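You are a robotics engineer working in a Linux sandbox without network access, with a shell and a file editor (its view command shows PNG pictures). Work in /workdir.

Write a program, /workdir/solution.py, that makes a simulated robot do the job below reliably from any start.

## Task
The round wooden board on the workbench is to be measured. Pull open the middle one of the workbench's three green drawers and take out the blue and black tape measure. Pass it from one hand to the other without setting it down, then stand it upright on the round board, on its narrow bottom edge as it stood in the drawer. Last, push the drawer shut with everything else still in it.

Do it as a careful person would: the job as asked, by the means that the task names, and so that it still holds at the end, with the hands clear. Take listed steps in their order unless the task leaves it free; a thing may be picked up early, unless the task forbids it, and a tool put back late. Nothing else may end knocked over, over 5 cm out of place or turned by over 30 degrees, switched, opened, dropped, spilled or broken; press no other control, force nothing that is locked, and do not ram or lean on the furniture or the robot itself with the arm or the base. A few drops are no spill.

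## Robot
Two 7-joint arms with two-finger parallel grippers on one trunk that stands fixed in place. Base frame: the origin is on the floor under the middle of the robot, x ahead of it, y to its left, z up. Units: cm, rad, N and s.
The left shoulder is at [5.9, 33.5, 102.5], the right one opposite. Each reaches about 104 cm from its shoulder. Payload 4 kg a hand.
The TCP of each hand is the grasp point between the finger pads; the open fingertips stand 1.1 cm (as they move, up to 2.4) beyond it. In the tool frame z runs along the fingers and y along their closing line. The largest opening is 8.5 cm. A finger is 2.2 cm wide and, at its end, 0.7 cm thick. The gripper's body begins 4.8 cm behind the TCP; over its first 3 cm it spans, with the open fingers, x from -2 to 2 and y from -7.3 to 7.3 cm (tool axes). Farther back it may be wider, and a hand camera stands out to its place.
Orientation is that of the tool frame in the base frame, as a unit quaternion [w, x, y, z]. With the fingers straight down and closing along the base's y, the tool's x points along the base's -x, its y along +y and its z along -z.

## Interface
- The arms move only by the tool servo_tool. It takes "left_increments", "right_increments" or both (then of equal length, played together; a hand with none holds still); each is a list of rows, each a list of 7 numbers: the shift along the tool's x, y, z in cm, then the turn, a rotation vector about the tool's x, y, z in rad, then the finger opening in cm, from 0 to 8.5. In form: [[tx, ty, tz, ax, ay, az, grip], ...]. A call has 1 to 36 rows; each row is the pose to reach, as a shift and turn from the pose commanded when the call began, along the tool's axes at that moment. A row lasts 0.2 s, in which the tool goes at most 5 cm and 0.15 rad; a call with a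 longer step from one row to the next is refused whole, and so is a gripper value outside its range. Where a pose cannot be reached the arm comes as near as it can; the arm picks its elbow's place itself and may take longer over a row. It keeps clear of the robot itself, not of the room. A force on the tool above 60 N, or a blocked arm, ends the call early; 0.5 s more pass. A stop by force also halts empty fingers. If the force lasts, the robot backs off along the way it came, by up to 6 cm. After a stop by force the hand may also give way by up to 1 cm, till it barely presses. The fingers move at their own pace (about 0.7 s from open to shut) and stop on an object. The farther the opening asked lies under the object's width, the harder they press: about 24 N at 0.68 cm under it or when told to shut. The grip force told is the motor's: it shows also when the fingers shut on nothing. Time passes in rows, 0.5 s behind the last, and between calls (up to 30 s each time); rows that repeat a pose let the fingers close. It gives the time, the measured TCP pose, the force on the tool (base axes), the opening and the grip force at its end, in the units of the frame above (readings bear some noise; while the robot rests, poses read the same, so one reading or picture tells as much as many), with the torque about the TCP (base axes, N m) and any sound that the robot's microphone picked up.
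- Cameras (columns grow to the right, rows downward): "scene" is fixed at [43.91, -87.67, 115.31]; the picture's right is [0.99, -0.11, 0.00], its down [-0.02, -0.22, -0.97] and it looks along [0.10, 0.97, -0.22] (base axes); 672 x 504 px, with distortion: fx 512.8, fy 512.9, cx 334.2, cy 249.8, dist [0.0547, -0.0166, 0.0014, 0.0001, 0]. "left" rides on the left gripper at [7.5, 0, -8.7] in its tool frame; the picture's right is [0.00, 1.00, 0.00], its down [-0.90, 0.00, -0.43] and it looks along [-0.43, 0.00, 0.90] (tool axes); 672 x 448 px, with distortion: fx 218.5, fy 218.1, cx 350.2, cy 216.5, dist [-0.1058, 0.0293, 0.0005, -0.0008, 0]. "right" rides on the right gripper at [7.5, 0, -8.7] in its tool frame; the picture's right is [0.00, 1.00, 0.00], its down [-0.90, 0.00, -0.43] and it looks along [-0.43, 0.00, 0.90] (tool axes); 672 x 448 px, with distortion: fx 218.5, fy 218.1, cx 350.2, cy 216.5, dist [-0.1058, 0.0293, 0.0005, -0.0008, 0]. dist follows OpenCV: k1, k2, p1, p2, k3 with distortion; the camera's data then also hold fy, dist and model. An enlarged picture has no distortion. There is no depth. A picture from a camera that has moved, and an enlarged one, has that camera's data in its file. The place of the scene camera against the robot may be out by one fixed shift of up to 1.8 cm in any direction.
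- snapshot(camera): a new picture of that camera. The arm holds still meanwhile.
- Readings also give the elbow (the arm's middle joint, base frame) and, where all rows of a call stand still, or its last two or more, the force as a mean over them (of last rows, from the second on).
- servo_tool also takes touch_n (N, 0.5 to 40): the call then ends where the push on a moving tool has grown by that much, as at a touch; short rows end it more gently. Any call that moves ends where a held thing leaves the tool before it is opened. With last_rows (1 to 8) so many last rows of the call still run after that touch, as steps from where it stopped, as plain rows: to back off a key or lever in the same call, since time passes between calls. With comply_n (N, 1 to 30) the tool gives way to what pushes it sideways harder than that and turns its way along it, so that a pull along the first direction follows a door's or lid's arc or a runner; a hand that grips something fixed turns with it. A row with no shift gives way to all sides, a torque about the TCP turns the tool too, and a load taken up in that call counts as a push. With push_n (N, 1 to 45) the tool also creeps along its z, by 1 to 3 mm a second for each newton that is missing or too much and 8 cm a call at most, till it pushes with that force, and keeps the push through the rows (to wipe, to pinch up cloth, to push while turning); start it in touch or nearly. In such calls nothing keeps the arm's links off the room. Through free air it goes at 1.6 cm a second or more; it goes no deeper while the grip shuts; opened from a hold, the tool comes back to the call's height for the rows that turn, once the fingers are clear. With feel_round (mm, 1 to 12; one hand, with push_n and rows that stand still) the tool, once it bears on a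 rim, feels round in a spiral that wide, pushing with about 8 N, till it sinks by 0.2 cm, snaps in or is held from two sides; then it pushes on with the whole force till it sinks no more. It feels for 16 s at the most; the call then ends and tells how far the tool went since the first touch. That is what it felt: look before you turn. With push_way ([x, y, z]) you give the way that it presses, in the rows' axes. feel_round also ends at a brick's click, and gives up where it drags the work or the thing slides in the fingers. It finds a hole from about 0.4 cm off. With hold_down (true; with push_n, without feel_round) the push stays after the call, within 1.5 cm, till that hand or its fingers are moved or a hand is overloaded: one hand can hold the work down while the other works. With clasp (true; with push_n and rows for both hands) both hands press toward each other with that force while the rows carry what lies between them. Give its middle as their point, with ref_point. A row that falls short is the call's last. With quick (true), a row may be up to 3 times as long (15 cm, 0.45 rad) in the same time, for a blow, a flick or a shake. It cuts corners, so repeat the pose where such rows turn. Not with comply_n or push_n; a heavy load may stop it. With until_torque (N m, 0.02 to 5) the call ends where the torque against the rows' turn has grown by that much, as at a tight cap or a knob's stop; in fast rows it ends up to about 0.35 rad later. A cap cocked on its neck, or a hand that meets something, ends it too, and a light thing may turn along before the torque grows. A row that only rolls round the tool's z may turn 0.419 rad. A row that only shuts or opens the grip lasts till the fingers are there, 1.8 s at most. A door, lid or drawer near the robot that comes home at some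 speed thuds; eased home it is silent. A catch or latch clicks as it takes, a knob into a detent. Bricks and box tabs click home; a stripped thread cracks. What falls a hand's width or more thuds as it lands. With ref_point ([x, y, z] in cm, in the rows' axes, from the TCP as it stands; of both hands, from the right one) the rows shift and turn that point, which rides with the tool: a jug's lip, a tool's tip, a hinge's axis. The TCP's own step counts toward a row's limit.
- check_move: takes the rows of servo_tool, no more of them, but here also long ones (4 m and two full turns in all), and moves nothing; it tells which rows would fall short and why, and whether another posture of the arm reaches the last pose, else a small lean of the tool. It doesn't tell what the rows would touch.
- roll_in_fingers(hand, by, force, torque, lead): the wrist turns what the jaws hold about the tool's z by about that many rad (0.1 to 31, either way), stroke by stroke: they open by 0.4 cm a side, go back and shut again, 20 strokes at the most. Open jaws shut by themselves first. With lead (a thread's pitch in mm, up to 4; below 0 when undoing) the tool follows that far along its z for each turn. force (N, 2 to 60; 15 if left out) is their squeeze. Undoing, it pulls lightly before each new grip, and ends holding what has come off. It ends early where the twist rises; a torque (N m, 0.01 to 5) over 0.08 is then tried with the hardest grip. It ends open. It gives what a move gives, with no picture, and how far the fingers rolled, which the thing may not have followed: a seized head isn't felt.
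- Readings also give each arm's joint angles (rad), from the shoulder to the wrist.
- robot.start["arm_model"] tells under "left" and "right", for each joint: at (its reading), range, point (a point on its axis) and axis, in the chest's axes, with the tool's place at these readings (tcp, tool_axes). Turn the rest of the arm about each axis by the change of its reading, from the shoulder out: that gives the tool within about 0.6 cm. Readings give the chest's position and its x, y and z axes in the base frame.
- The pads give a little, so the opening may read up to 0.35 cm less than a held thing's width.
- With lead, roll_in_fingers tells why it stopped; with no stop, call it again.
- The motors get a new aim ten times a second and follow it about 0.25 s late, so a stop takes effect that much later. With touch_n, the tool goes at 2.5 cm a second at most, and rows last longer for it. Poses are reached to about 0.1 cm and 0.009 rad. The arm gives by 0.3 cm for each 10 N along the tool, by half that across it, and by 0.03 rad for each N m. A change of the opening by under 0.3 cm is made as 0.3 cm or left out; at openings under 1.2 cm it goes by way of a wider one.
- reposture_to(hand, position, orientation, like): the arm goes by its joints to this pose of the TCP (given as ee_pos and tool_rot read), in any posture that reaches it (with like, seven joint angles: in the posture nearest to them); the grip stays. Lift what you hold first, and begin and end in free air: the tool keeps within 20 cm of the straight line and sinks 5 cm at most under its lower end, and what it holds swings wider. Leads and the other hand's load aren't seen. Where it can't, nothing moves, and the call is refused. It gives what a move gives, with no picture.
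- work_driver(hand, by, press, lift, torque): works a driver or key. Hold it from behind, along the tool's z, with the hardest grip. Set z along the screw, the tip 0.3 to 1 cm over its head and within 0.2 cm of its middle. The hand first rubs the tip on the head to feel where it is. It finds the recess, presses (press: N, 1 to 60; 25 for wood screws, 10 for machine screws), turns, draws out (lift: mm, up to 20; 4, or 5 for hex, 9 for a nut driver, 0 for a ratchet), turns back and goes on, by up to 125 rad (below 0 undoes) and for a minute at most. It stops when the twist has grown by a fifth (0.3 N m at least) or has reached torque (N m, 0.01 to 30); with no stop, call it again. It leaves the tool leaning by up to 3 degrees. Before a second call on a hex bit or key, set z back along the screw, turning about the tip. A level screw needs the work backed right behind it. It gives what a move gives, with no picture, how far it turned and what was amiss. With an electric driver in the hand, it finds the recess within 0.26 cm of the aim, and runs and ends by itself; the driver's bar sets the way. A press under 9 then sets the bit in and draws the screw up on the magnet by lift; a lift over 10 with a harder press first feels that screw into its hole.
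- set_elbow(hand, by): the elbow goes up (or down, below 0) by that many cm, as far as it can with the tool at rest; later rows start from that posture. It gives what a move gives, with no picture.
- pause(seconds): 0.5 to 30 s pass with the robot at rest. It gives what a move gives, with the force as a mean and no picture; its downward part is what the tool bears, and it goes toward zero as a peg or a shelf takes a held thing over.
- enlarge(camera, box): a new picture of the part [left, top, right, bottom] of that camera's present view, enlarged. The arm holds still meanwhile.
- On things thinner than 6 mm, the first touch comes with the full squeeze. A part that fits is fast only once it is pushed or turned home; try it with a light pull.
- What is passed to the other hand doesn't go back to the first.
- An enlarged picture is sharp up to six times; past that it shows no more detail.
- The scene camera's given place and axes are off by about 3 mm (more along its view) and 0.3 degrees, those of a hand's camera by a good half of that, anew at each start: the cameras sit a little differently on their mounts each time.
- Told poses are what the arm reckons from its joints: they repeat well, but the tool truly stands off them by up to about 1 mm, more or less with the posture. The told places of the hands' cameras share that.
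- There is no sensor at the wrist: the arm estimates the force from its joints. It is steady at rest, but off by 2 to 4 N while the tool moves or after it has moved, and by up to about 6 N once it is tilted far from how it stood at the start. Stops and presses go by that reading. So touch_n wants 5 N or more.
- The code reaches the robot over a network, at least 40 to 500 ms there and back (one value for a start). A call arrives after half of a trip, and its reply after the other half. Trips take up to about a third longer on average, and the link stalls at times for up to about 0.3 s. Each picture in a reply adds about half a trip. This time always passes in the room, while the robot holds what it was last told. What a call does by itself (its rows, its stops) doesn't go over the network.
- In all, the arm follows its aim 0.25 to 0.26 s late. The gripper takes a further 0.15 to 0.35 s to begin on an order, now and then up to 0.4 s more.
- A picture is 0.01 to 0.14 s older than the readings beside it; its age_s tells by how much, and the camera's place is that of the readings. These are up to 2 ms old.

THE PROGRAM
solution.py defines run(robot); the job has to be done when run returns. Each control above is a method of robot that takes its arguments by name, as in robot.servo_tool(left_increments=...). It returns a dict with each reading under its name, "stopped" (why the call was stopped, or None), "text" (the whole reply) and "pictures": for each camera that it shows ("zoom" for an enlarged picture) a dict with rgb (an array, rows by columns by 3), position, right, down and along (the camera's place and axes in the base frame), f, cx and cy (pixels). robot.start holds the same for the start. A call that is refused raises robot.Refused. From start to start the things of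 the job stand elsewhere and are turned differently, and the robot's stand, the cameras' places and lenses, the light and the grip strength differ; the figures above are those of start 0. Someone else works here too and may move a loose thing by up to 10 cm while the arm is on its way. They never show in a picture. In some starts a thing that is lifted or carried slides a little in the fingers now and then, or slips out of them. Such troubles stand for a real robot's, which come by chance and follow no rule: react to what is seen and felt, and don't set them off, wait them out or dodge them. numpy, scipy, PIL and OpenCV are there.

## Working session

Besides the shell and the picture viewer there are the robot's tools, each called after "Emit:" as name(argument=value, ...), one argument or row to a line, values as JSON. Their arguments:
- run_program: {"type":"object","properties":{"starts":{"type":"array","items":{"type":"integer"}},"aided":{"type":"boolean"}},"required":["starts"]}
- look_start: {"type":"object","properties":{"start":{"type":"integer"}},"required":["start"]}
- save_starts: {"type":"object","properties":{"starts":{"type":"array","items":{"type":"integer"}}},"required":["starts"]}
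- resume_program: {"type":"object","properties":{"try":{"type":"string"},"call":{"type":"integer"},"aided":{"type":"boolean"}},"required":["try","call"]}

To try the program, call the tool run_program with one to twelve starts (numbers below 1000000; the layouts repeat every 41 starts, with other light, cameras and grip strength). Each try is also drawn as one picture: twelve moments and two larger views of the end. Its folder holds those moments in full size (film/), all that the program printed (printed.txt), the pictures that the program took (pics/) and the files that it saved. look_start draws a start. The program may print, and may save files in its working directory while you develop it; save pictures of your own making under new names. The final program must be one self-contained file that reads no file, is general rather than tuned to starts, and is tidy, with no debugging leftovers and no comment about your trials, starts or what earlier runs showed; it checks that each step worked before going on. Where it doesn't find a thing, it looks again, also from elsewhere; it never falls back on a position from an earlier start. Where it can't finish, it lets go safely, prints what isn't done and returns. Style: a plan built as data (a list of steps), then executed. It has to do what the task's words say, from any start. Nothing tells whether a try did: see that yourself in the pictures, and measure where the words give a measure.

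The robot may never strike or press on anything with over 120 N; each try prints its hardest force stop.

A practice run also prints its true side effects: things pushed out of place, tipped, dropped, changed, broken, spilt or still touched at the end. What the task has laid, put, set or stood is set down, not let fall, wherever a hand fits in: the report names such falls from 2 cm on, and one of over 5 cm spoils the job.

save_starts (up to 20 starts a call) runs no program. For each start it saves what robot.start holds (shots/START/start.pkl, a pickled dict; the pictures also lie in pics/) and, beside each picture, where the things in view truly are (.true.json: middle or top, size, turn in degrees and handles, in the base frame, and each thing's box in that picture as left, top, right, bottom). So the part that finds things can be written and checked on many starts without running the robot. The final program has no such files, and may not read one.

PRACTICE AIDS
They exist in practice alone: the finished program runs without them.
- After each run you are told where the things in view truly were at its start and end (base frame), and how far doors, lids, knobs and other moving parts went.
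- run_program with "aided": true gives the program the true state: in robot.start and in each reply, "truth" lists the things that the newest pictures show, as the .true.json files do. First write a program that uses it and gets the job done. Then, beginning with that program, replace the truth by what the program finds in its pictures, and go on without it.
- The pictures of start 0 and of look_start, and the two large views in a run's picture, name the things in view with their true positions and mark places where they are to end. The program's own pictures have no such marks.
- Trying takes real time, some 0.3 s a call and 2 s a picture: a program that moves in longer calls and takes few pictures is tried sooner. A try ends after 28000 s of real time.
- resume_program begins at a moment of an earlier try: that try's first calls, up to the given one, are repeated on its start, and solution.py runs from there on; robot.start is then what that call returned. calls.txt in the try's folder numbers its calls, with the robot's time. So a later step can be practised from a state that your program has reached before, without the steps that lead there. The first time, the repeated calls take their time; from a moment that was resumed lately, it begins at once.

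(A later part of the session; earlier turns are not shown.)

```bash
cd /workdir && sed -n 1,400p dev/e_job.py
```

```text
# ---------------------------------------------------------------- grips on the tape measure

Grasp = namedtuple("Grasp", "flaw hover entry opening width")

PAD = level_grid(np.linspace(-1, 1, 7), np.linspace(-1.3, FINGERTIP - 0.1, 12), 0).reshape(-1, 3)[:, [0, 2, 1]]
HOVER = 8
CARRY_HEIGHT = BOARD_TOP + TAPE_FOOT + 2.6  # low, so that a slip does little harm
OFF_BOARD = BOARD_RADIUS + 5
GIVING_TILTS, REACHING_TILTS, STANDING_TILTS = (0, 15, 30), (0, 15, 30, 45, 60), (0, -30, -60)
STANDING_STYLES = [(0, tilt) for tilt in (30, 37, 45, 55, 65, 72, 80)]  # these leave the bottom edge free
LAYING_STYLES = list(product((0, 90, 180, 270), (80, 90, 100, 112, 125, 135, 143)))
REACH = 98


def cheapest(choices, count):
    """The best few of some (cost, choice) pairs."""
    return sorted(choices, key=lambda pair: pair[0])[:count]


def is_upright(tape):
    return tape[2, 2] > 0.9


def aloft(tape):
    return raised(tape, CARRY_HEIGHT - tape[2, 3])


def face_grip(x, z, tilt):
    """A grip on the two faces in the tape frame: from above, tilted toward +x, with the camera on that side."""
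    return pose((x, 0, z)) @ turn(Y, tilt) @ aimed((0, 0, 0), -Z, X)


def squaring(grip):
    """The turn of the tape frame about its z that brings the camera of a gripping hand to the +x side."""
    return turn(Z, -heading_of(grip[:3, 0]))


def squared(grip):
    return squaring(grip) @ grip


def holding(goal, hold):
    """The tool pose that puts a held tape measure at a goal; one that is not to lie is squared to the hand."""
    return goal @ (squared(inv(hold)) if goal[2, 2] > 0.5 else inv(hold))


def centred(hold):
    """How the tape measure sits in the tool frame once the closing fingers have set it straight between them."""
    axis = hold[:3, np.abs(hold[1, :3]).argmax()]
    straighten = Rotation.from_rotvec(np.cross(axis, Y * np.sign(axis[1]))).as_matrix()
    return pose(hold[:3, 3] * (1, 0, 1), straighten @ hold[:3, :3])


def pad_cover(grip):
    """The share of a finger pad that lies on the reel."""
    return ramp(np.linalg.norm(carry(grip, PAD)[:, [0, 2]], axis=1), REEL_RADIUS + 0.5, REEL_RADIUS - 0.3).mean()


def hand_points(opening):
    return np.vstack([fingers(round(opening, 1)).points, PALM.points])


def headroom(points, obstacles, margin):
    """How far points have to rise to be over all the boxes beside and below them."""
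    rise = 0.0
    for frame, boxes in obstacles:
        x, y, z = carry(inv(frame), points).T
        for low, high in boxes:
            over = (x > low[0] - margin) & (x < high[0] + margin) & (y > low[1] - margin) & (y < high[1] + margin)
            rise = max(rise, high[2] + margin - z[over].min(initial=np.inf))
    return rise


def from_above(tape, flaw, entry, opening, width):
    """The grasp that comes down square to the plane that the tape measure rests on."""
    axis = tape[:3, np.abs(tape[2, :3]).argmax()]
    return Grasp(flaw, pose(HOVER * axis * np.sign(axis[2])) @ entry, entry, opening, width)


def face_grasp(tape, about, tilt, lean, obstacles):
    """The best grasp on the faces of a standing tape measure for a hand that comes straight down; None if there is none."""
    spots = [(0.5, 2.6), (1.1, 2.6)] if tilt in GIVING_TILTS else [carry(turn(Y, tilt), (2.6 if tilt > 0 else 1.8) * Z)[::2]]
    gap_pairs = [(0.8, 0.8), (0.5, 0.5)] if lean else product((0.9, 0.5, 0.3, 0.1), repeat=2)
    grasps = []
    for (x, z), gaps, margin in product(spots, gap_pairs, (0.5, 0.25, 0.05)):
        opening = TAPE_WIDTH + sum(gaps)
        entry = tape @ turn(Z, about) @ pose((0, (gaps[0] - gaps[1]) / 2, 2)) @ turn(X, lean) @ face_grip(x, z - 2, tilt)
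        rise = headroom(carry(entry, hand_points(opening)), obstacles, margin)
        cover = pad_cover(face_grip(x, z + rise, tilt))
        tightness = sum(0.15 / (room + 0.1) for room in (*gaps, margin)) + 0.5 * abs(gaps[0] - gaps[1]) + abs(lean) / 4
        if cover > 0.1:
            flaw = 8 * ramp(cover, 0.5, 0) ** 2 + tightness + 0.6 * (0.5 - x) * (tilt in GIVING_TILTS)
            grasps.append(from_above(tape, flaw, raised(entry, rise), opening, TAPE_WIDTH))
    return min(grasps, key=lambda grasp: grasp.flaw, default=None)


def edge_grasps(tape, styles, obstacles):
    """Grasps on two opposite edges of the tape measure, each style being a roll about its y and a tilt."""
    for (roll, tilt), about in product(styles, (90, -90)):
        spot, width = ((0, 0, 0), TAPE_HEIGHT) if roll % 180 else ((0.12, 0, -1), TAPE_LENGTH)
        entry = tape @ pose(spot) @ turn(Y, roll) @ turn(Z, about) @ face_grip(-0.6, 0, -tilt)
        rise = headroom(carry(entry, hand_points(WIDE_OPEN)), obstacles, 0.2) if entry[2, 2] < -0.55 else np.inf
        if rise < 1.6:
            yield from_above(tape, 1.5 + rise + abs(abs(tilt - 90) - 25) / 20, raised(entry, rise), WIDE_OPEN, width)


def leeway(poses, opening, obstacles):
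    """How near a hand comes to the obstacles at any of these poses."""
    points = carry(np.array(poses), hand_points(opening)[::2])
    return min(box_distance(carry(inv(frame), points), boxes).min() for frame, boxes in obstacles)


def sliding_grasps(tape, shift, obstacles):
    """Grasps on the front and the back of a standing tape measure, by which it can be slid along on its support."""
    for about, tilt, aside, z in product((90, -90), (0, -4, 4, -8, 8, -13, 13, -20, 20), (0, -0.6, 0.6), (1.5, 2.0)):
        entry = tape @ pose((0.12, aside, 0)) @ turn(Y, tilt) @ turn(Z, about) @ face_grip(0, z, 0)
        way = [backed(T, back) for T in (entry, shift @ entry) for back in range(0, 13, 2)]
        room = leeway(way, WIDE_OPEN, obstacles)
        if room > 0.15:
            flaw = 0.5 / room + abs(tilt) / 15 + abs(aside) + z
            yield Grasp(flaw, backed(entry, 12), entry, WIDE_OPEN, TAPE_LENGTH - 0.2)


def nudges(place, target, spin, obstacles):
    """Costs, poses and openings for fingertips that slide a lying tape measure to a target, then turn it there.

    Spread over its middle they can turn it by the spin asked; close together near its edge they need less room.
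    """
    styles = [(4.6, 0, 1), (4.6, 0, 0.5), (1.5, 0, 0), (1.5, 1.8, 0)]
    toward = turn(Z, heading_of(target - place))[:3, 0]
    for heading, lean, (opening, ahead, share) in product(range(0, 360, 30), (0, 25, 50), styles):
        tips = backed(face_grip(0, TAPE_WIDTH / 2, -lean), FINGERTIP)
        stops = [(place, 0), *((target, part * share * spin) for part in (0, 0.5, 1))]
        poses = [flat(*(point + ahead * toward)[:2], heading + angle, place[2]) @ tips for point, angle in stops]
        if leeway(poses, opening, obstacles) > 0.3:
            yield lean / 25 + ahead + (1 - share) * (1 + abs(spin) / 15), poses, opening


def side_grip(held_by):
    """The second hand's grip in the tape frame: from -x, clear of the first hand and of the board to come; or None."""
    first, second = fingers(TAPE_WIDTH + 1.6), hand_points(6.0)[::2]
    spots = product(np.arange(-4.2, -1.1, 0.3), np.arange(-1.5, 0.7, 0.3), (54, 60, 66, 72))
    grips = sorted((face_grip(x, z, -tilt) for x, z, tilt in spots), key=lambda grip: grip[2, 2] - pad_cover(grip))
    for room, grip in product((0.6, 0.25), grips):
        points = carry(grip, second)
        if pad_cover(grip) > room / 2 + 0.05 and points[:, 2].min() > room - TAPE_FOOT:
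            points = carry(inv(held_by), np.vstack([points, carry(grip, fingers(TAPE_WIDTH).points)]))
            if first.distance(points).min() > room and PALM.distance(points).min() > 2 * room:
                return grip
    return None


# ---------------------------------------------------------------- the job

class Job:
    """What is known of the room, and the steps that change it. A step that failed can be called again."""

    def __init__(self, robot):
        self.body = Body(robot)
        self.first_views = [self.body.view(robot.start["pictures"][camera], camera) for camera in (*HANDS, "scene")]
        self.bench = self.drawer = self.board = self.tape = None
        self.giver = self.taker = self.meeting = None
        self.hold = None  # the tape measure's pose in the tool frame of the hand that has it
        self.tries = dict.fromkeys(HANDS, 0)  # how often a hand found no way to the tape measure
        self.regrips = 0

    # ------------------------------------------------------------ knowing where things are

    def pulled(self):
        return -(inv(self.bench) @ self.drawer)[0, 3]

    def put_drawer(self, frame):
        self.drawer = frame
        self.body.obstacles["drawer"] = (frame, [DRAWER_BULK])

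    def drawer_middle(self):
        return carry(self.drawer, (20, 0, DRAWER_FLOOR + 3))

    def supports(self, point):
        """The planes, as poses under a point, that a thing there may rest on; at the board's rim it may lean."""
        x, y, _ = carry(inv(self.bench), point)
        outside = level_distance(point, self.board) - BOARD_RADIUS
        levels = {BOARD_TOP: outside < 2,
                  BENCH_TOP: outside > 0 and x > BENCH_EDGE and -44 < y < 55,
                  DRAWER_FLOOR: 4 - self.pulled() < x < BENCH_EDGE and abs(y) < 18}
        rim = flat(*self.board[:2], heading_of(point - self.board), BOARD_TOP) @ pose(BOARD_RADIUS * X)
        leaning = [rim @ turn(Y, 20) @ pose(outside * X)] if -2 < outside < 5 else []
        return [pose((*point[:2], level)) for level, there in levels.items() if there] + leaning

    def lies(self):
        return self.tape is not None and not is_upright(self.tape)

    def holds(self, hand):
        """Whether a hand has the tape measure; shut fingers are given time to close."""
        return hand is not None and self.body.orders[hand] == 0 and self.body.grip(hand, 0) > TAPE_WIDTH - 0.6

    def look_at(self, hands, target, distance, aside=0):
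        """Bring a hand's camera to bear on a point; gives that hand and its view."""
        options = []
        for hand, heading, pitch in product(hands, (0, -30, 30), (90, 70, 50)):
            tool = turn(Z, heading_of(self.bench[:3, 0]) + aside + heading) @ turn(Y, pitch) @ aimed((0, 0, 0), X, -Z)
            tool[:3, 3] = target - carry(tool @ CAMERA, distance * Z)
            options.append(Option(hand, abs(heading) / 30 + (90 - pitch) / 15, [tool]))
        for hand in hands:
            self.body.rise(hand)
        hand = self.body.begin(options).hand
        if self.body.orders[hand] != WIDE_OPEN:
            self.body.grip(hand, WIDE_OPEN)
        return hand, self.body.look(hand)

    def see_drawer(self, view, span):
        frame = fit_marks([view], self.drawer, DRAWER_MARKS, span, 1)
        seen = marks_show([view], frame, DRAWER_MARKS) > 0.35
        if seen:
            self.put_drawer(frame)
        return seen

    def see_board(self, view, least_share, about=None):
        """Look for the board where it was, or anywhere about a point; enlarging helps where the wood is overexposed."""
        near = self.board if about is None else None
        board = sight_board(view, self.bench, least_share, near)
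        if board is None:
            view = self.body.look_closer(view, near if about is None else about, 20)
            board = view and sight_board(view, self.bench, least_share, near)
        if board is not None:
            self.board = board
        return board is not None

    def see_tape(self, view, expected=None):
        view.hide(carry(self.drawer, list(product(*zip(*box)))) for box in DRAWER_RIMS)
        self.tape = sight_tape(view, self.supports, expected)
        return self.tape is not None

    def see_hold(self, hand, views):
        """Measure how the tape measure sits in a hand; gives how far that is from what was thought (cm, rad)."""
        before, self.hold = self.hold, fit_held(views, self.body.pose(hand), self.hold)
        return gap(before, self.hold)

    def find_bench(self):
        views = self.first_views
        for about in (0, 25, -50, None):
            bench = sight_bench(views)
            if bench is not None:
                bench = fit_marks(views[:2], bench, BENCH_MARKS, 1.5, 18)
                shown = [marks_show(views[:2], bench, rows) > 0.2 for rows in HANDLE_MARKS]
                if shown[0] and any(shown[1:]):
                    self.bench = bench
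                    self.body.wood = {hand: bench_warmth(view, bench) for hand, view in zip(HANDS, views)}
                    self.body.obstacles["bench"] = (bench, BENCH + BENCH_CLUTTER + NEIGHBOURS)
                    return self.put_drawer(bench)
            if about is not None:
                for hand in HANDS:
                    self.body.probe(hand, raised(self.body.pose(hand), 2) @ turn(Z, about) @ turn(Y, -6), FREE)
                views = [self.body.look(camera) for camera in (*HANDS, "scene")]
        raise Failed("the workbench with its three drawers is not to be seen")

    def find_board(self, hands=HANDS):
        looks = [(hands, (36, -12)), *product(zip(hands), ((25, -8), (40, 25), (40, -35)))]
        for lookers, (x, y) in looks:
            target = carry(self.bench, (x, y, BENCH_TOP))
            with suppress(Blocked):
                if self.see_board(self.look_at(lookers, target, 48)[1], 0.5, target):
                    return
        raise Failed("the round board is not to be seen")

    def find_tape(self, hands, near):
        """Look for the tape measure: near a point, then in the drawer from three sides, then over the bench."""
        places = [] if near is None else [(carry(plane, 3 * Z), 0) for plane in self.supports(near)[:1]]
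        places += [(self.drawer_middle(), aside) for aside in (0, 40, -40)]
        places += [(carry(self.bench, (x, y, BENCH_TOP)), 0) for x in (18, 38) for y in (0, -30, 30)]
        for place, aside in places:
            with suppress(Blocked):
                view = self.look_at(hands, place, 33, aside)[1]
                self.see_board(view, 0.4)
                if self.see_tape(view, near):
                    return
        raise Failed("the tape measure is not to be seen")

    # ------------------------------------------------------------ the drawer

    def handle_grip(self, pulled, pitch, camera_side, slant):
        level = aimed((0, 0, 0), X, camera_side * Y)
        return backed(self.bench @ pose((-pulled, 0, HANDLE_HEIGHT)) @ turn(Y, pitch) @ level @ turn(Y, slant), 0.5)

    def off_handle(self, grip):
        """A pose in free air over the handle, farther back where the bench is near."""
        inward = (inv(self.bench) @ grip)[0, 3]
        return raised(pose(-np.interp(inward, (-20, 0), (0, 7)) * self.bench[:3, 0]) @ backed(grip, 4.5), 9)

    def sliding(self, first, middle, last):
        return [self.off_handle(first), backed(first, 4.5), first, middle, last, backed(last, 4.5), self.off_handle(last)]

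    def handle_options(self, end, penalty=0.0):
        """Ways to move the drawer by its handle; the hand is pitched down less near the bench's overhanging top."""
        options = []
        stops = (self.pulled(), np.clip(8, *sorted((self.pulled(), end))), end)
        for hand, pitch, side, slant in product(HANDS, (45, 58), (1, -1), (0, -18, 18)):
            grips = [self.handle_grip(stop, np.interp(stop, (8, 20), (35, pitch)), side, slant) for stop in stops]
            if box_distance(carry(np.array(grips), hand_points(3.4)), TRUNK).min() > 2.5:
                options.append(Option(hand, penalty + abs(slant) / 25, self.sliding(*grips), end))
        return options

    def panel_options(self, end, penalty=0.0):
        """Ways to move the open drawer by the top of its front, for where the handle is too near the trunk."""
        options = []
        for hand, y, side in product(HANDS, (0, -8, 8), (1, -1)):
            grips = [self.bench @ aimed((PANEL_MIDDLE - stop, y, PANEL_TOP + 0.4), -Z, side * Y)
                     for stop in np.linspace(self.pulled(), end, 3)]
            options.append(Option(hand, penalty + abs(y) / 16, self.sliding(*grips), end))
        return options

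    def widest(self):
        """How far the drawer may come out and stay clear of the trunk."""
        return max(end for end in range(31) if box_distance(
            carry(self.bench @ pose((-end, 0, 0)), DRAWER_FRONT), TRUNK).min() > 1.5)

    def slide_drawer(self, options):
        """Take hold of the drawer, draw or ease it to where the best option ends and let go; gives the hand."""
        body, start, inward = self.body, self.drawer, self.bench[:3, 0]
        hand, _, (_, before, first, middle, last, _, _), end = body.begin(options)
        body.orders[hand] = 3.4
        body.move(hand, before, CARRYING)
        gripped = body.probe(hand, first, 0.5, touch_n=10) < 0.8 and 0.5 < body.grip(hand, 0) < 2.2
        if gripped:
            for goal in (middle, last if end else pose(-1.2 * inward) @ last):
                if body.probe(hand, goal, 1.0) > 1.5:
                    break
            else:
                if not end:
                    body.probe(hand, pose(1.6 * inward) @ last, 0.065, touch_n=14)
            self.put_drawer(start @ pose(((body.pose(hand) - first)[:3, 3] @ inward, 0, 0)))
            gripped = body.opening(hand) > 0.5
        body.grip(hand, 3.2)
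        released = body.pose(hand)
        body.probe(hand, backed(released, 4.5), CAREFUL)
        body.probe(hand, self.off_handle(released), FREE)
        if not gripped:
            span = 2 + abs(self.pulled() + (inv(self.bench) @ start)[0, 3])
            self.put_drawer(fit_marks([body.look(hand)], self.drawer, HANDLE_MARKS[0], span, 1))
            raise Failed("the fingers missed or lost the drawer")
        return hand

    def look_into_drawer(self, hand):
        self.body.make_way(OTHER[hand], [self.drawer_middle()])
        for aside, span in ((0, 1.5), (30, 30), (-30, 30)):
            view = self.look_at([hand], self.drawer_middle(), 33, aside)[1]
            if self.see_drawer(view, span):
                break
        if self.pulled() < 19:
            raise Failed("the drawer is not open")
        self.see_tape(view)

    def open_drawer(self):
        options = []
        for end in range(self.widest(), 20, -1):
            if len(options) < 60:
                options += self.handle_options(end, (30 - end) / 3)
        self.look_into_drawer(self.slide_drawer(options))

    def open_wider(self):
        """Draw the drawer out farther if the tape measure is near or under the bench's top."""
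        x, _, z = (0, 0, 0) if self.tape is None else carry(inv(self.bench), self.tape[:3, 3])
        if x > -7 and z < PANEL_TOP and self.pulled() < self.widest() - 2:
            with suppress(Blocked):
                self.look_into_drawer(self.slide_drawer(self.panel_options(self.widest())))

    def shut_drawer(self):
        for _ in range(2):
            self.slide_drawer(self.handle_options(0) + (self.panel_options(16, 4) if self.pulled() > 19 else []))
            if self.pulled() < 0.7:
                return
        raise Failed("the drawer is not shut")

    # ------------------------------------------------------------ picking up and setting down

    def standing_poses(self, hand, spot, asides=(0, -15, 15, -30, 30, -45, 45)):
        """Poses for the tape measure upright on a spot, its +x turned away from this hand's shoulder."""
        shoulder = self.body.arms[hand].shoulder
        short = np.clip(level_distance(spot, shoulder) - (REACH - 3), 0, 5)
        middle = flat(*spot[:2], heading_of(spot - shoulder), spot[2] + TAPE_FOOT) @ pose(-short * X)
        return [middle @ turn(Z, aside) for aside in asides]

    def ways_to(self, hand, tape, spot, short_by):
        """Pairs of poses for the tape measure: aloft on its way to a spot, that far short of it, and standing on it."""
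        back = (tape[:3, 3] - spot) * (1, 1, 0)
        back *= short_by / max(np.linalg.norm(back), short_by, 1)
        return [(aloft(pose(back) @ stand), stand) for stand in self.standing_poses(hand, spot)]

    def free_spots(self, near):
        """Places on the bare strip along the bench's front edge, the nearest first."""
        spots = carry(self.bench, [(8, y, BENCH_TOP) for y in range(-25, 46, 10)])
        spots = spots[level_distance(spots, self.board) > BOARD_RADIUS + 7]
        return spots[level_distance(spots, near).argsort()]

    def walls(self):
        board = [(flat(*self.board[:2], heading), [BOARD_STRIP]) for heading in range(0, 180, 30)]
        return [(self.bench, BENCH[:1]), (self.drawer, DRAWER_RIMS), *board]
```

```bash
cd /workdir && sed -n 401,807p dev/e_job.py
```

```text
    def face_grasps(self, tilts):
        styles = product((0, 180), tilts, (0, -5, 5, -10, 10)) if is_upright(self.tape) else []
        obstacles = [*self.walls(), (self.drawer, [DRAWER_CONTENTS])]
        return list(filter(None, (face_grasp(self.tape, *style, obstacles) for style in styles)))

    def edge_grasps(self, styles=STANDING_STYLES):
        return list(edge_grasps(self.tape, styles, [*self.walls(), (self.drawer, [FOLDING_RULE])]))

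    def grip_tape(self, hand, find_grasps, ways_on):
        """Close a hand on the tape measure, after a last look at it from close by.

        ways_on(grasp, lifted) gives the options that may follow a grasp. Gives the grasp, a pose in free air over it
        and the detail of the chosen option.
        """
        body, expected, options = self.body, self.tape, []
        grasps = sorted(find_grasps(), key=lambda grasp: grasp.flaw + body.comfort(hand, grasp.hover))
        for grasp, back in product(grasps[:6], (0, 25)):
            rise = max(CARRY_HEIGHT - expected[2, 3] - (grasp.hover - grasp.entry)[2, 3], 1)
            lifted = body.leaned_back(hand, raised(grasp.hover, rise), back)
            options += [Option(hand, cost + grasp.flaw + back / 25, [lifted, grasp.hover, grasp.entry, *poses], detail)
                        for cost, poses, detail in ways_on(grasp, lifted)]
        _, _, (lifted, hover, planned, *_), detail = body.begin(options)
        body.orders[hand] = WIDE_OPEN
        body.move(hand, hover)
        seen = self.see_tape(body.look(hand), expected[:3, 3])
        grasps = [grasp for grasp in (find_grasps() if seen else []) if np.all(gap(grasp.entry, planned) < (2.5, 0.35))]
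        if not grasps or is_upright(self.tape) != is_upright(expected):
            body.move(hand, lifted)
            raise Moved("the tape measure is not where it was seen")
        grasp = min(grasps, key=lambda grasp: grasp.flaw + 8 * gap(grasp.entry, planned)[1])
        body.orders[hand] = grasp.opening
        body.move(hand, grasp.hover, CAREFUL)
        body.move(hand, pose((grasp.hover + grasp.entry)[:3, 3] / 2, grasp.entry[:3, :3]), CAREFUL)
        tape, self.tape = self.tape, None
        if body.probe(hand, grasp.entry, 0.3, touch_n=8) > 0.5 or abs(body.grip(hand, 0) - grasp.width) > 0.6:
            body.grip(hand, grasp.opening)
            body.move(hand, grasp.hover, CAREFUL)
            body.move(hand, lifted)
            raise Failed("the fingers missed the tape measure")
        self.hold = centred(inv(grasp.entry) @ tape)
        return grasp, lifted, detail

    def pick_up(self, hand, find_grasps, goals):
        """Lift the tape measure with a grip that suits one of the (cost, pose) goals; gives that goal's pose."""
        def ways_on(grasp, lifted):
            hold = centred(inv(grasp.entry) @ self.tape)
            lifted = raised(lifted, climb_needed - (lifted - grasp.entry)[2, 3])
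            best = sorted(goals, key=lambda pair: pair[0] + min(self.body.comfort(hand, holding(pair[1], hold)), 20))
            for (cost, goal), spin in product(best[:7], (0,) if grasp.width == TAPE_WIDTH else (0, 110, -110)):
                spun = pose(lifted[:3, 3], (turn(Z, spin) @ lifted)[:3, :3])
                end = holding(goal, hold)
                poses = [raised(grasp.entry, min(climb_needed, HOVER)), lifted, spun, end, backed(end, 9)]
                yield cost + abs(spin) / 200, poses, (lifted, spun, goal)

        climb_needed = CARRY_HEIGHT - self.tape[2, 3]
        grasp, _, turns = self.grip_tape(hand, find_grasps, ways_on)
        self.carry(hand, raised(grasp.entry, min(climb_needed, HOVER)), CAREFUL)
        for T in turns[:2]:
            if np.any(gap(self.body.pose(hand), T) > (0.7, 0.1)):
                self.carry(hand, T)
        return turns[2]

    def make_room(self, hand):
        """Slide the standing tape measure off the drawer's walls where a finger has no room; tells whether it did."""
        body = self.body
        x, y, z = carry(inv(self.drawer), self.tape[:3, 3])
        way = np.clip((x, y), (10, -11), (np.inf, 11)) - (x, y)
        flaw = min((grasp.flaw for grasp in self.face_grasps(GIVING_TILTS)), default=np.inf)
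        if z > PANEL_TOP or np.linalg.norm(way) < 0.8 or flaw + self.tries[hand] < 3:
            return False
        shift = pose(self.drawer[:3, :2] @ way)
        try:
            grasp, lifted, _ = self.grip_tape(hand, lambda: sliding_grasps(self.tape, shift, self.walls()),
                                              lambda grasp, _: [(0, [shift @ grasp.entry, shift @ grasp.hover], None)])
        except Blocked:
            return False
        body.probe(hand, shift @ grasp.entry, 0.2, touch_n=12)
        self.tape = body.pose(hand) @ self.hold
        body.grip(hand, WIDE_OPEN)
        body.move(hand, backed(body.pose(hand), 12), CAREFUL)
        self.see_tape(body.look(hand), self.tape[:3, 3])
        body.move(hand, lifted)
        return True

    def nudge(self, hand):
        """With the fingertips, slide a lying tape measure into the open and turn an edge of it toward this hand."""
        body, place = self.body, self.tape[:3, 3]
        _, y, z = carry(inv(self.drawer), place)
        if z < PANEL_TOP:
            target, facing = carry(self.drawer, (13.7, np.clip(y, -6.5, 6.5), z)), self.drawer[:3, 0]
        else:
            on_board = level_distance(place, self.board) < BOARD_RADIUS - 2
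            target = self.board if on_board else self.free_spots(place)[0]
            facing = unit(body.arms[hand].shoulder - target)
            target = target + 4 * on_board * facing
        spin = (heading_of(facing) - heading_of(self.tape[:3, 2]) + 45) % 90 - 45
        over = max(CARRY_HEIGHT - z, HOVER)
        options = [Option(hand, cost, [raised(poses[0], over), *poses, raised(poses[-1], over)], opening)
                   for cost, poses, opening in nudges(place, target, spin, self.walls())]
        _, _, (_, first, *way, _), body.orders[hand] = body.begin(options)
        body.move(hand, raised(first, 2.5), CAREFUL)
        self.tape = None
        if body.probe(hand, raised(first, -1.5), 0.12, touch_n=6) > 0.3:
            for goal in way:
                body.probe(hand, raised(goal, (body.pose(hand) - goal)[2, 3]), CAREFUL, push_n=10,
                           push_way=(-body.pose(hand)[2, :3]).tolist())
        body.probe(hand, raised(body.pose(hand), over), CARRYING)
        self.find_tape([hand], target)

    def lay_afresh(self, hand):
        """Lay a lying tape measure on the bare bench with its top more toward this hand, which can then stand it up."""
        body, place, goals = self.body, self.tape[:3, 3], []
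        shoulder = body.arms[hand].shoulder
        for spot, aside in product(self.free_spots(place)[:4], range(-120, 121, 40)):
            facing = heading_of(shoulder - spot) + aside
            goal = flat(*spot[:2], facing + 90, CARRY_HEIGHT) @ turn(X, 90) @ turn(Z, 180 * (self.tape[2, 1] < 0))
            goals.append((abs(aside) / 12 + level_distance(spot, shoulder) / 5, goal))
        try:
            self.put_at(hand, self.pick_up(hand, lambda: self.edge_grasps(LAYING_STYLES), goals))
        except Blocked:
            self.nudge(hand)

    def put_at(self, hand, over):
        self.carry(hand, holding(over, self.hold))
        self.set_down(hand, over)

    def carry(self, hand, goal, pace=CARRYING):
        """Move a hand that has the tape measure, and make sure that it keeps it."""
        for _ in range(3):
            arrived = self.body.probe(hand, goal, pace) < 1.2 and not self.body.readings["stopped"]
            if not (arrived and self.body.opening(hand) > TAPE_WIDTH - 0.6 or self.holds(hand)):
                raise Failed(f"the tape measure slipped from the {hand} hand")
            if arrived:
                return
        raise Failed(f"the {hand} hand did not get through with the tape measure")

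    def bring(self, hand, spot, short_by=0):
        """Carry the tape measure upright to over a spot, or that far short of it and facing it; gives its pose there."""
        grip = squared(inv(self.hold))
        options = [Option(hand, level_distance(carry(over, short_by * X), spot) / 10, [over @ grip, stand @ grip], over)
                   for over, stand in self.ways_to(hand, self.body.pose(hand) @ self.hold, spot, short_by)]
        over = self.body.choose(options, straight=True)[0].option.detail
        self.carry(hand, over @ grip)
        return over

    def set_down(self, hand, over):
        """Set the tape measure straight at a pose aloft, lower it till it is borne, let go and look at it."""
        body = self.body
        start = holding(over, self.hold)
        start[2, 3] = body.pose(hand)[2, 3]
        self.carry(hand, start, CAREFUL)
        left = body.probe(hand, raised(start, -8), 0.12, touch_n=6)
        if left > 7:  # The force reading may jump as the arm sets off.
            left = body.probe(hand, raised(start, -8), 0.12, touch_n=6)
        if not self.holds(hand) or left < 0.3:
            body.probe(hand, start, CAREFUL)
            raise Failed("the tape measure did not come to rest where it should")
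        body.grip(hand, min(body.opening(hand) + 2.8, WIDE_OPEN))
        body.probe(hand, backed(body.pose(hand), 6), CAREFUL)
        body.orders[hand] = WIDE_OPEN
        body.probe(hand, raised(backed(body.pose(hand), 6), 6), FREE)
        view = body.look(hand)
        self.see_board(view, 0.4)
        if not self.see_tape(view, over[:3, 3]):
            self.find_tape([hand], over[:3, 3])

    # ------------------------------------------------------------ the tape measure's way to the board

    def meetings(self):
        """The best poses of the tape measure for the pass, low over the bench, each with its cost for the taker."""
        body, side = self.body, 1 if self.giver == "left" else -1
        give, take = face_grip(1, 2.6, 10), face_grip(-2.1, -0.6, -66)
        places = []
        for y, heading, lean in product(range(-48, 49, 12), (15, 40, 65, 90), (0, 22, 44)):
            point = carry(self.bench, (10, y, CARRY_HEIGHT))
            place = pose(point) @ turn(Z, side * heading) @ turn(X, -side * lean)
            cost = body.comfort(self.giver, place @ give) + lean / 60 + (90 - heading) / 60
            if np.isfinite(cost) and level_distance(point, self.board) > OFF_BOARD:
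                cost += (level_distance(point, self.tape[:3, 3]) + level_distance(point, self.board)) / 50
                places.append((cost + body.comfort(self.taker, place @ take), place))
        places = cheapest(places, 14)
        options = [Option(self.taker, cost, [backed(place @ take, 13), place @ take, aloft(stand) @ take], index)
                   for index, (cost, place) in enumerate(places) for stand in self.standing_poses(self.taker, self.board)[1:5]]
        costs = {route.option.detail: route.cost for route in body.routes(self.taker, options, shared=0)[::-1]}
        return cheapest([(cost, places[index][1]) for index, cost in costs.items()], 6)

    def choose_hands(self):
        """The giver is near the tape measure and not often blocked; the taker reaches the board."""
        def distance(hand, point):
            return level_distance(point, self.body.arms[hand].shoulder)

        self.giver = min(HANDS, key=lambda hand: (distance(OTHER[hand], self.board) > REACH, self.tries[hand] + max(
            distance(hand, self.tape[:3, 3]) / 72, distance(OTHER[hand], self.board) / 97)))
        self.taker = OTHER[self.giver]

    def last_place(self, hand):
        """Where the tape measure was last had or seen."""
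        return None if hand is None or self.hold is None else self.body.pose(hand)[:3, 3]

    def put_aside(self, hand):
        """Stand what a hand has on the bare bench."""
        place = self.body.pose(hand)[:3, 3]
        self.body.make_way(OTHER[hand], [place])
        self.set_down(hand, self.bring(hand, self.free_spots(place)[0]))

    def stand_afresh(self, hand, next_hand):
        """Stand a fallen tape measure on the bare bench, so that the next hand can take it by its faces."""
        body, place, goals = self.body, self.tape[:3, 3], []
        grips = [raised(turn(Z, about) @ face_grip(1, 2.6, tilt), HOVER) for about in (90, -90) for tilt in (15, 45)]
        for spot in self.free_spots(place)[:4]:
            for stand in self.standing_poses(hand, spot, range(-90, 91, 30)):
                cost = min(body.comfort(next_hand, stand @ grip) for grip in grips) + level_distance(spot, place) / 30
                goals.append((cost, aloft(stand)))
        self.put_at(hand, self.pick_up(hand, self.edge_grasps, goals))

    def nearer_hand(self):
        """The hand that is better placed for the edges of the tape measure."""
        def effort(hand):
            strain = min([20, *(self.body.comfort(hand, grasp.hover) for grasp in self.edge_grasps())])
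            return strain + level_distance(self.tape[:3, 3], self.body.arms[hand].shoulder) / 10

        return min(HANDS, key=effort)

    def take_tape(self):
        body, trouble = self.body, Failed("the tape measure could not be gripped")
        for _ in range(7):
            if self.holds(self.giver):
                if body.opening(self.giver) < TAPE_WIDTH + 1:
                    rise = max(0, CARRY_HEIGHT - (body.pose(self.giver) @ self.hold)[2, 3])
                    return self.carry(self.giver, raised(body.pose(self.giver), rise))
                self.put_aside(self.giver)
            if self.tape is None:
                if self.giver:
                    body.make_way(self.taker, [body.pose(self.giver)[:3, 3]])
                try:
                    self.find_tape([self.giver] if self.giver else HANDS, self.last_place(self.giver))
                finally:
                    self.open_wider()
                continue
            self.choose_hands()
            giver, on_bench = self.giver, self.tape[2, 3] > BENCH_TOP
            fallen = self.lies() or on_bench and self.tries[giver] % 2
            if fallen:
                self.giver = self.nearer_hand()
                self.taker = OTHER[self.giver]
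            try:
                body.make_way(self.taker, [self.tape[:3, 3], carry(self.bench, (10, 0, 0))])
                if fallen:
                    self.stand_afresh(self.giver, giver)
                    self.tries[giver] = 0
                elif not self.make_room(giver):
                    tilts = REACHING_TILTS if on_bench else GIVING_TILTS
                    self.meeting = self.pick_up(giver, lambda: self.face_grasps(tilts), self.meetings())
                    return
            except Blocked as blocked:
                self.tries[giver] += 1
                trouble = blocked
                if self.lies():
                    self.lay_afresh(self.giver)
            except Moved:
                continue
        raise trouble

    def pass_tape(self):
        body = self.body
        if not self.holds(self.taker):
            if not self.holds(self.giver):
                self.take_tape()
            self.meet()
        body.grip(self.giver, TAPE_WIDTH + 1.6)
        passed = body.opening(self.taker) > TAPE_WIDTH - 0.6
        body.probe(self.giver, backed(body.pose(self.giver), 9), CARRYING)
        if not passed:
            raise Failed("the second hand did not keep the tape measure")

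    def second_grip(self):
        """The taker's grip on the tape measure as the giver has it; without room for one the giver starts afresh."""
        grip = side_grip(squared(inv(self.hold)))
        if grip is None:
            self.put_aside(self.giver)
            raise Failed("there was no room for the second hand on the tape measure")
        return grip

    def meet(self):
        """Hold the tape measure out and close the second hand on it."""
        body, giver, taker = self.body, self.giver, self.taker
        self.carry(giver, holding(self.meeting, self.hold))
        grip = self.second_grip()
        body.orders[taker] = WIDE_OPEN
        body.begin([Option(taker, 0, [backed(self.meeting @ grip, 13), self.meeting @ grip, short @ grip, stand @ grip])
                    for short, stand in self.ways_to(taker, self.meeting, self.board, OFF_BOARD)], shared=2)
        for _ in range(2):
            if np.all(self.see_hold(giver, [body.look(taker), body.look(giver)]) < (0.8, 0.15)):
                break
            self.carry(giver, holding(self.meeting, self.hold), CAREFUL)
        if not self.holds(giver):
            raise Failed(f"the tape measure slipped from the {giver} hand")
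        tape = body.pose(giver) @ self.hold
        take = tape @ inv(squaring(inv(self.hold))) @ self.second_grip()
        body.orders[taker] = 6.0
        body.move(taker, backed(take, 6), CARRYING)
        if body.probe(taker, take, 0.4, touch_n=8) > 0.6 or abs(body.grip(taker, 0) - TAPE_WIDTH) > 0.5:
            body.grip(taker, 6.0)
            body.probe(taker, backed(take, 13), CARRYING)
            raise Failed("the second hand missed the tape measure")
        self.hold = inv(body.pose(taker)) @ tape

    def on_board(self):
        return is_upright(self.tape) and level_distance(self.tape[:3, 3], self.board) < BOARD_RADIUS - 4

    def stand_tape(self):
        body, hand = self.body, self.taker
        body.make_way(self.giver, [self.board, body.pose(hand)[:3, 3]])
        for _ in range(7):
            if self.holds(hand):
                self.set_down(hand, self.aim_at_board())
            if self.tape is None:
                self.find_tape([hand], self.last_place(hand))
            if self.on_board():
                return
            try:
                if self.lies():
                    self.stand_afresh(hand, hand)
                else:
                    self.pick_up(hand, lambda: self.face_grasps(STANDING_TILTS) + self.edge_grasps(),
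                                 [(0, aloft(stand)) for stand in self.standing_poses(hand, self.board)])
            except Moved:
                continue
            except Blocked:
                if not self.lies():
                    raise
                self.lay_afresh(hand)
        raise Failed("the tape measure does not stand on the board")

    def aim_at_board(self):
        """Bring the tape measure over the middle of the board as it lies now; gives the pose to set it down from.

        One that has slid so far down in the fingers that it might catch the rim stays short of the board.
        """
        body, hand = self.body, self.taker
        over = self.bring(hand, self.board, OFF_BOARD)
        view, tool = body.look(hand), body.pose(hand)
        hold = fit_held([view], tool, self.hold)
        if (tool @ hold)[2, 3] < CARRY_HEIGHT - 1.2 and self.regrips < 2:
            self.hold, self.regrips = hold, self.regrips + 1
            return over
        if not self.see_board(view, 0.15):
            with suppress(Failed):
                self.find_board([self.giver])
            body.make_way(self.giver, [self.board, tool[:3, 3]])
        for _ in range(2):
            over = self.bring(hand, self.board)
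            view = body.look(hand)
            self.see_board(view, 0.04)
            if level_distance(self.board, over[:3, 3]) < 2.5:
                break
        self.see_hold(hand, [view])
        return over

    def clear_hands(self):
        for hand in HANDS:
            self.body.make_way(hand, [self.board, self.drawer[:3, 3]])

    def let_go(self):
        """Put down whatever is still held."""
        for hand in HANDS:
            if self.holds(hand):
                if self.holds(OTHER[hand]):
                    self.body.grip(hand, TAPE_WIDTH + 1.6)
                    self.body.probe(hand, backed(self.body.pose(hand), 9), CARRYING)
                else:
                    self.put_aside(hand)


PLAN = [
    ("find the workbench", Job.find_bench),
    ("find the round board", Job.find_board),
    ("pull the middle drawer open", Job.open_drawer),
    ("open it as far as is needed", Job.open_wider),
    ("take the tape measure out", Job.take_tape),
    ("pass it to the other hand", Job.pass_tape),
    ("stand it on the round board", Job.stand_tape),
    ("move the hands away", Job.clear_hands),
    ("push the drawer shut", Job.shut_drawer),
    ("clear the hands", Job.clear_hands),
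]
ATTEMPTS = 6


def run(robot):
    job = Job(robot)
    for number, (name, step) in enumerate(PLAN):
        job.body.least_margin = MARGIN
        for _ in range(ATTEMPTS):
            try:
                step(job)
                break
            except (Failed, robot.Refused) as trouble:
                print(f"{name}: {trouble}")
                if isinstance(trouble, Blocked):
                    job.body.least_margin /= 3
        else:
            with suppress(Failed, robot.Refused):
                job.let_go()
            print("Not done:", "; ".join(name for name, _ in PLAN[number:]))
            return
    print("Done.")
```

```bash
cd /workdir && cp -r dev/[a-e]_*.py dev/bak3/ 2>/dev/null; cat dev/ed.py; cat dev/all.sh; cat dev/build.sh; cat dev/dev.sh; cat dev/inj.sh; cat dev/trailer.py; cat dev/inject.py
```

```text
def sub(path, pairs):
    s=open(path).read()
    for a,b in pairs:
        assert s.count(a)==1,(s.count(a),a)
        s=s.replace(a,b)
    open(path,'w').write(s)
def between(path,a,b,new):
    s=open(path).read(); i=s.index(a); j=s.index(b,i) if b else len(s)
    open(path,'w').write(s[:i]+new+s[j:])
A,S,V,B,J=('/workdir/dev/'+n+'.py' for n in ('a_head','b_shapes','c_vision','d_body','e_job'))
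cd /workdir; bash dev/build.sh; (timeout 560 python3 dev/mock.py $(seq 0 2 40) > /tmp/m0.txt 2>&1 &  timeout 560 python3 dev/mock.py $(seq 1 2 40) > /tmp/m1.txt 2>&1; wait); sort -n /tmp/m0.txt /tmp/m1.txt > /tmp/m.txt
#!/bin/bash
cd /workdir; cat dev/a_head.py dev/b_shapes.py dev/c_vision.py $(ls dev/d_body.py dev/e_job.py 2>/dev/null) > prog.py
cd /workdir; bash dev/build.sh; cat prog.py dev/trailer.py > solution.py
# usage: bash dev/inj.sh '{start:[(step,count,lean)]}'
cd /workdir; bash dev/dev.sh; python3 - "$1" <<'P'
import sys,pickle
sc=eval(sys.argv[1]); m={round(pickle.load(open(f'shots/{i}/start.pkl','rb'))['left_ee_pos'][0]*100):v for i,v in sc.items()}
s=open('dev/inject.py').read().replace('SCENES = None',f'SCENES = {m}')
open('solution.py','a').write(s)
P


# ================================================================ development wrapper
import pickle as _pickle
np.set_printoptions(precision=2, suppress=True, linewidth=200)
_LOG, _SHOTS, _STATE = [], [], {"truth": {}}
VERBOSE = False


def _say(*a, show=False):
    line = f"[{_STATE.get('n', 0)} {_STATE.get('t', 0):.0f}s] " + " ".join(map(str, a))
    _LOG.append(line)
    if VERBOSE or show:
        print(line)


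class _Proxy:
    def __init__(s, r):
        s.r, s.start, s.Refused, s.n = r, r.start, r.Refused, 0
        s.note(r.start)

    def note(s, reply):
        if reply.get("pictures"):
            _STATE["truth"] = {t["name"]: t for t in reply.get("truth", [])}

    def __getattr__(s, name):
        def call(**kw):
            s.n += 1
            _STATE["n"] = s.n
            if s.n > 260:
                raise RuntimeError("budget")
            try:
                reply = getattr(s.r, name)(**kw)
            except s.Refused as e:
                _say("REFUSED", name, str(e)[:150], show=True)
                raise
            _STATE["t"] = reply.get("t", _STATE.get("t", 0))
            s.note(reply)
            extra = [l for l in reply["text"].split("\n") if l and not l.startswith(("left_", "right_", "chest", "t:", "taken")) and "joints allow" not in l]
            if name in ("snapshot", "enlarge"):
                b = _STATE["job"].body
                _SHOTS.append(dict(n=s.n, cam=kw["camera"], pic={k: v for k, v in reply["pictures"][kw["camera"] if name == "snapshot" else "zoom"].items() if k != "rgb"}, truth=_STATE["truth"],
                                   readings={k: v for k, v in b.readings.items() if k not in ("pictures", "arm_model")},
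                                   known={k: np.copy(v) for k, v in vars(_STATE["job"]).items() if isinstance(v, np.ndarray)}, step=_STATE.get("step")))
            else:
                h = kw.get("hand") or ("left" if "left_increments" in kw else "right")
                _LOG.append(f"    {s.n} {name[:4]} {h[0]} p={np.array(reply[h + '_ee_pos'])} w={reply['left_gripper_width']},{reply['right_gripper_width']} G={reply[h + '_grip_force']} F={np.array(reply[h + '_force'])} q={np.array(reply[h + '_joint angles'])}")
                if extra:
                    _say(name[:4], h, " | ".join(extra)[:260], show=not ("touch_n" in kw and kw["touch_n"] in (6, 14)))
            return reply
        return call


def _true(name):
    return next((t for k, t in _STATE["truth"].items() if name in k), None)


def _tape_error(T):
    t = _true("tape")
    if t is None:
        return ""
    return f"err {(np.array(t['centre']) - T[:3, 3]) @ T[:3, :3]} yaw {(heading_of(T[:3, 0]) - t['yaw'] + 180) % 360 - 180:.0f} tilt {np.degrees(np.arccos(np.clip(T[2, 2], -1, 1))):.0f}/{t['tilt']}"


def _hook(name, report):
    plain = getattr(Job, name)

    def hooked(job, *a, **k):
        before = None if job.hold is None else job.hold.copy()
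        out = _STATE["out"] = plain(job, *a, **k)
        _say(name, report(job, before, *a))
        return out
    setattr(Job, name, hooked)


def _rel(job):
    if job.tape is None:
        return "NONE"
    T = inv(job.drawer) @ job.tape
    return f"{T[:3, 3]} {heading_of(T[:3, 0]):.0f} up={T[2, 2]:.0f} " + _tape_error(job.tape)


_hook("see_tape", lambda job, *a: _rel(job))
_hook("see_drawer", lambda job, *a: f"{_STATE['out']} s={job.pulled():.2f} " + (f"err {np.array(_true('drawer')['handles'][0][:2]) - job.drawer[:2, 3]}" if _true("drawer") else ""))
_hook("see_board", lambda job, before, view, share, *a: f"{_STATE['out']} {share} {job.board} " + (f"err {(np.array(_true('board')['centre']) - job.board)[:2]}" if _true("board") and job.board is not None else ""))
_hook("see_hold", lambda job, before, hand, *a: f"moved {as_row(inv(before) @ job.hold)[[0, 2, 4]] * (1, 1, 57.3)} " + _tape_error(job.body.pose(hand) @ job.hold) + " prior " + _tape_error(job.body.pose(hand) @ before))
_plain_init = Job.__init__


def _init(job, robot):
    _STATE["job"] = job
    _plain_init(job, robot)


Job.__init__ = _init


def _named(name, step):
    def go(job, *a):
        _STATE["step"] = name
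        _say("==", name)
        return step(job, *a)
    return go


PLAN = [(name, _named(name, step), *rest) for name, step, *rest in PLAN]
_plain_run = run


def run(robot):
    try:
        _plain_run(_Proxy(robot))
    finally:
        open("log.txt", "w").write("\n".join(_LOG) + "\n")
        _pickle.dump(_SHOTS, open("shots.pkl", "wb"))


# ---------------------------------------------------------------- injected drops (development only)
SCENES = None
_plain_carry = Job.carry


def _carry(job, hand, goal, *a):
    key = (_STATE["step"][:4])
    _STATE[key] = _STATE.get(key, 0) + 1
    scene = SCENES.get(round(job.body.robot.start["left_ee_pos"][0] * 100), [])
    for step, count, lean, *share in scene:
        if (step, count) == (key, _STATE[key]) and lean == 99:
            body = job.body
            now = body.pose(hand)
            body.probe(hand, (now @ from_rows(share[0] * as_row(inv(now) @ goal)[None]))[0], CARRYING)
            _say("INJECT pinch", scene, "at", carry(inv(job.bench), (body.pose(hand) @ job.hold)[:3, 3]), show=True)
            body.grip(hand, 3.6)
            body.grip(hand, 0)
    _plain_carry(job, hand, goal, *a)
    for step, count, lean, *ahead in scene:
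        if (step, count) == (key, _STATE[key]) and lean != 99:
            body = job.body
            if ahead:
                way = (job.board - goal[:3, 3]) * (1, 1, 0)
                goal = pose(ahead[0] * unit(way)) @ goal
                body.probe(hand, goal, CARRYING)
            tape = goal @ job.hold
            _say("INJECT", scene, "at", carry(inv(job.bench), tape[:3, 3]), show=True)
            if lean:
                sign = 1 if (tape[:3, 1] @ (body.arms[hand].shoulder - tape[:3, 3])) < 0 else -1
                body.probe(hand, tape @ turn(X, sign * lean) @ inv(job.hold), CARRYING)
            body.grip(hand, 7)
            body.probe(hand, raised(backed(body.pose(hand), 6), 2), FREE)
            body.grip(hand, 0)
            _plain_carry(job, hand, body.pose(hand), *a)


Job.carry = _carry
```

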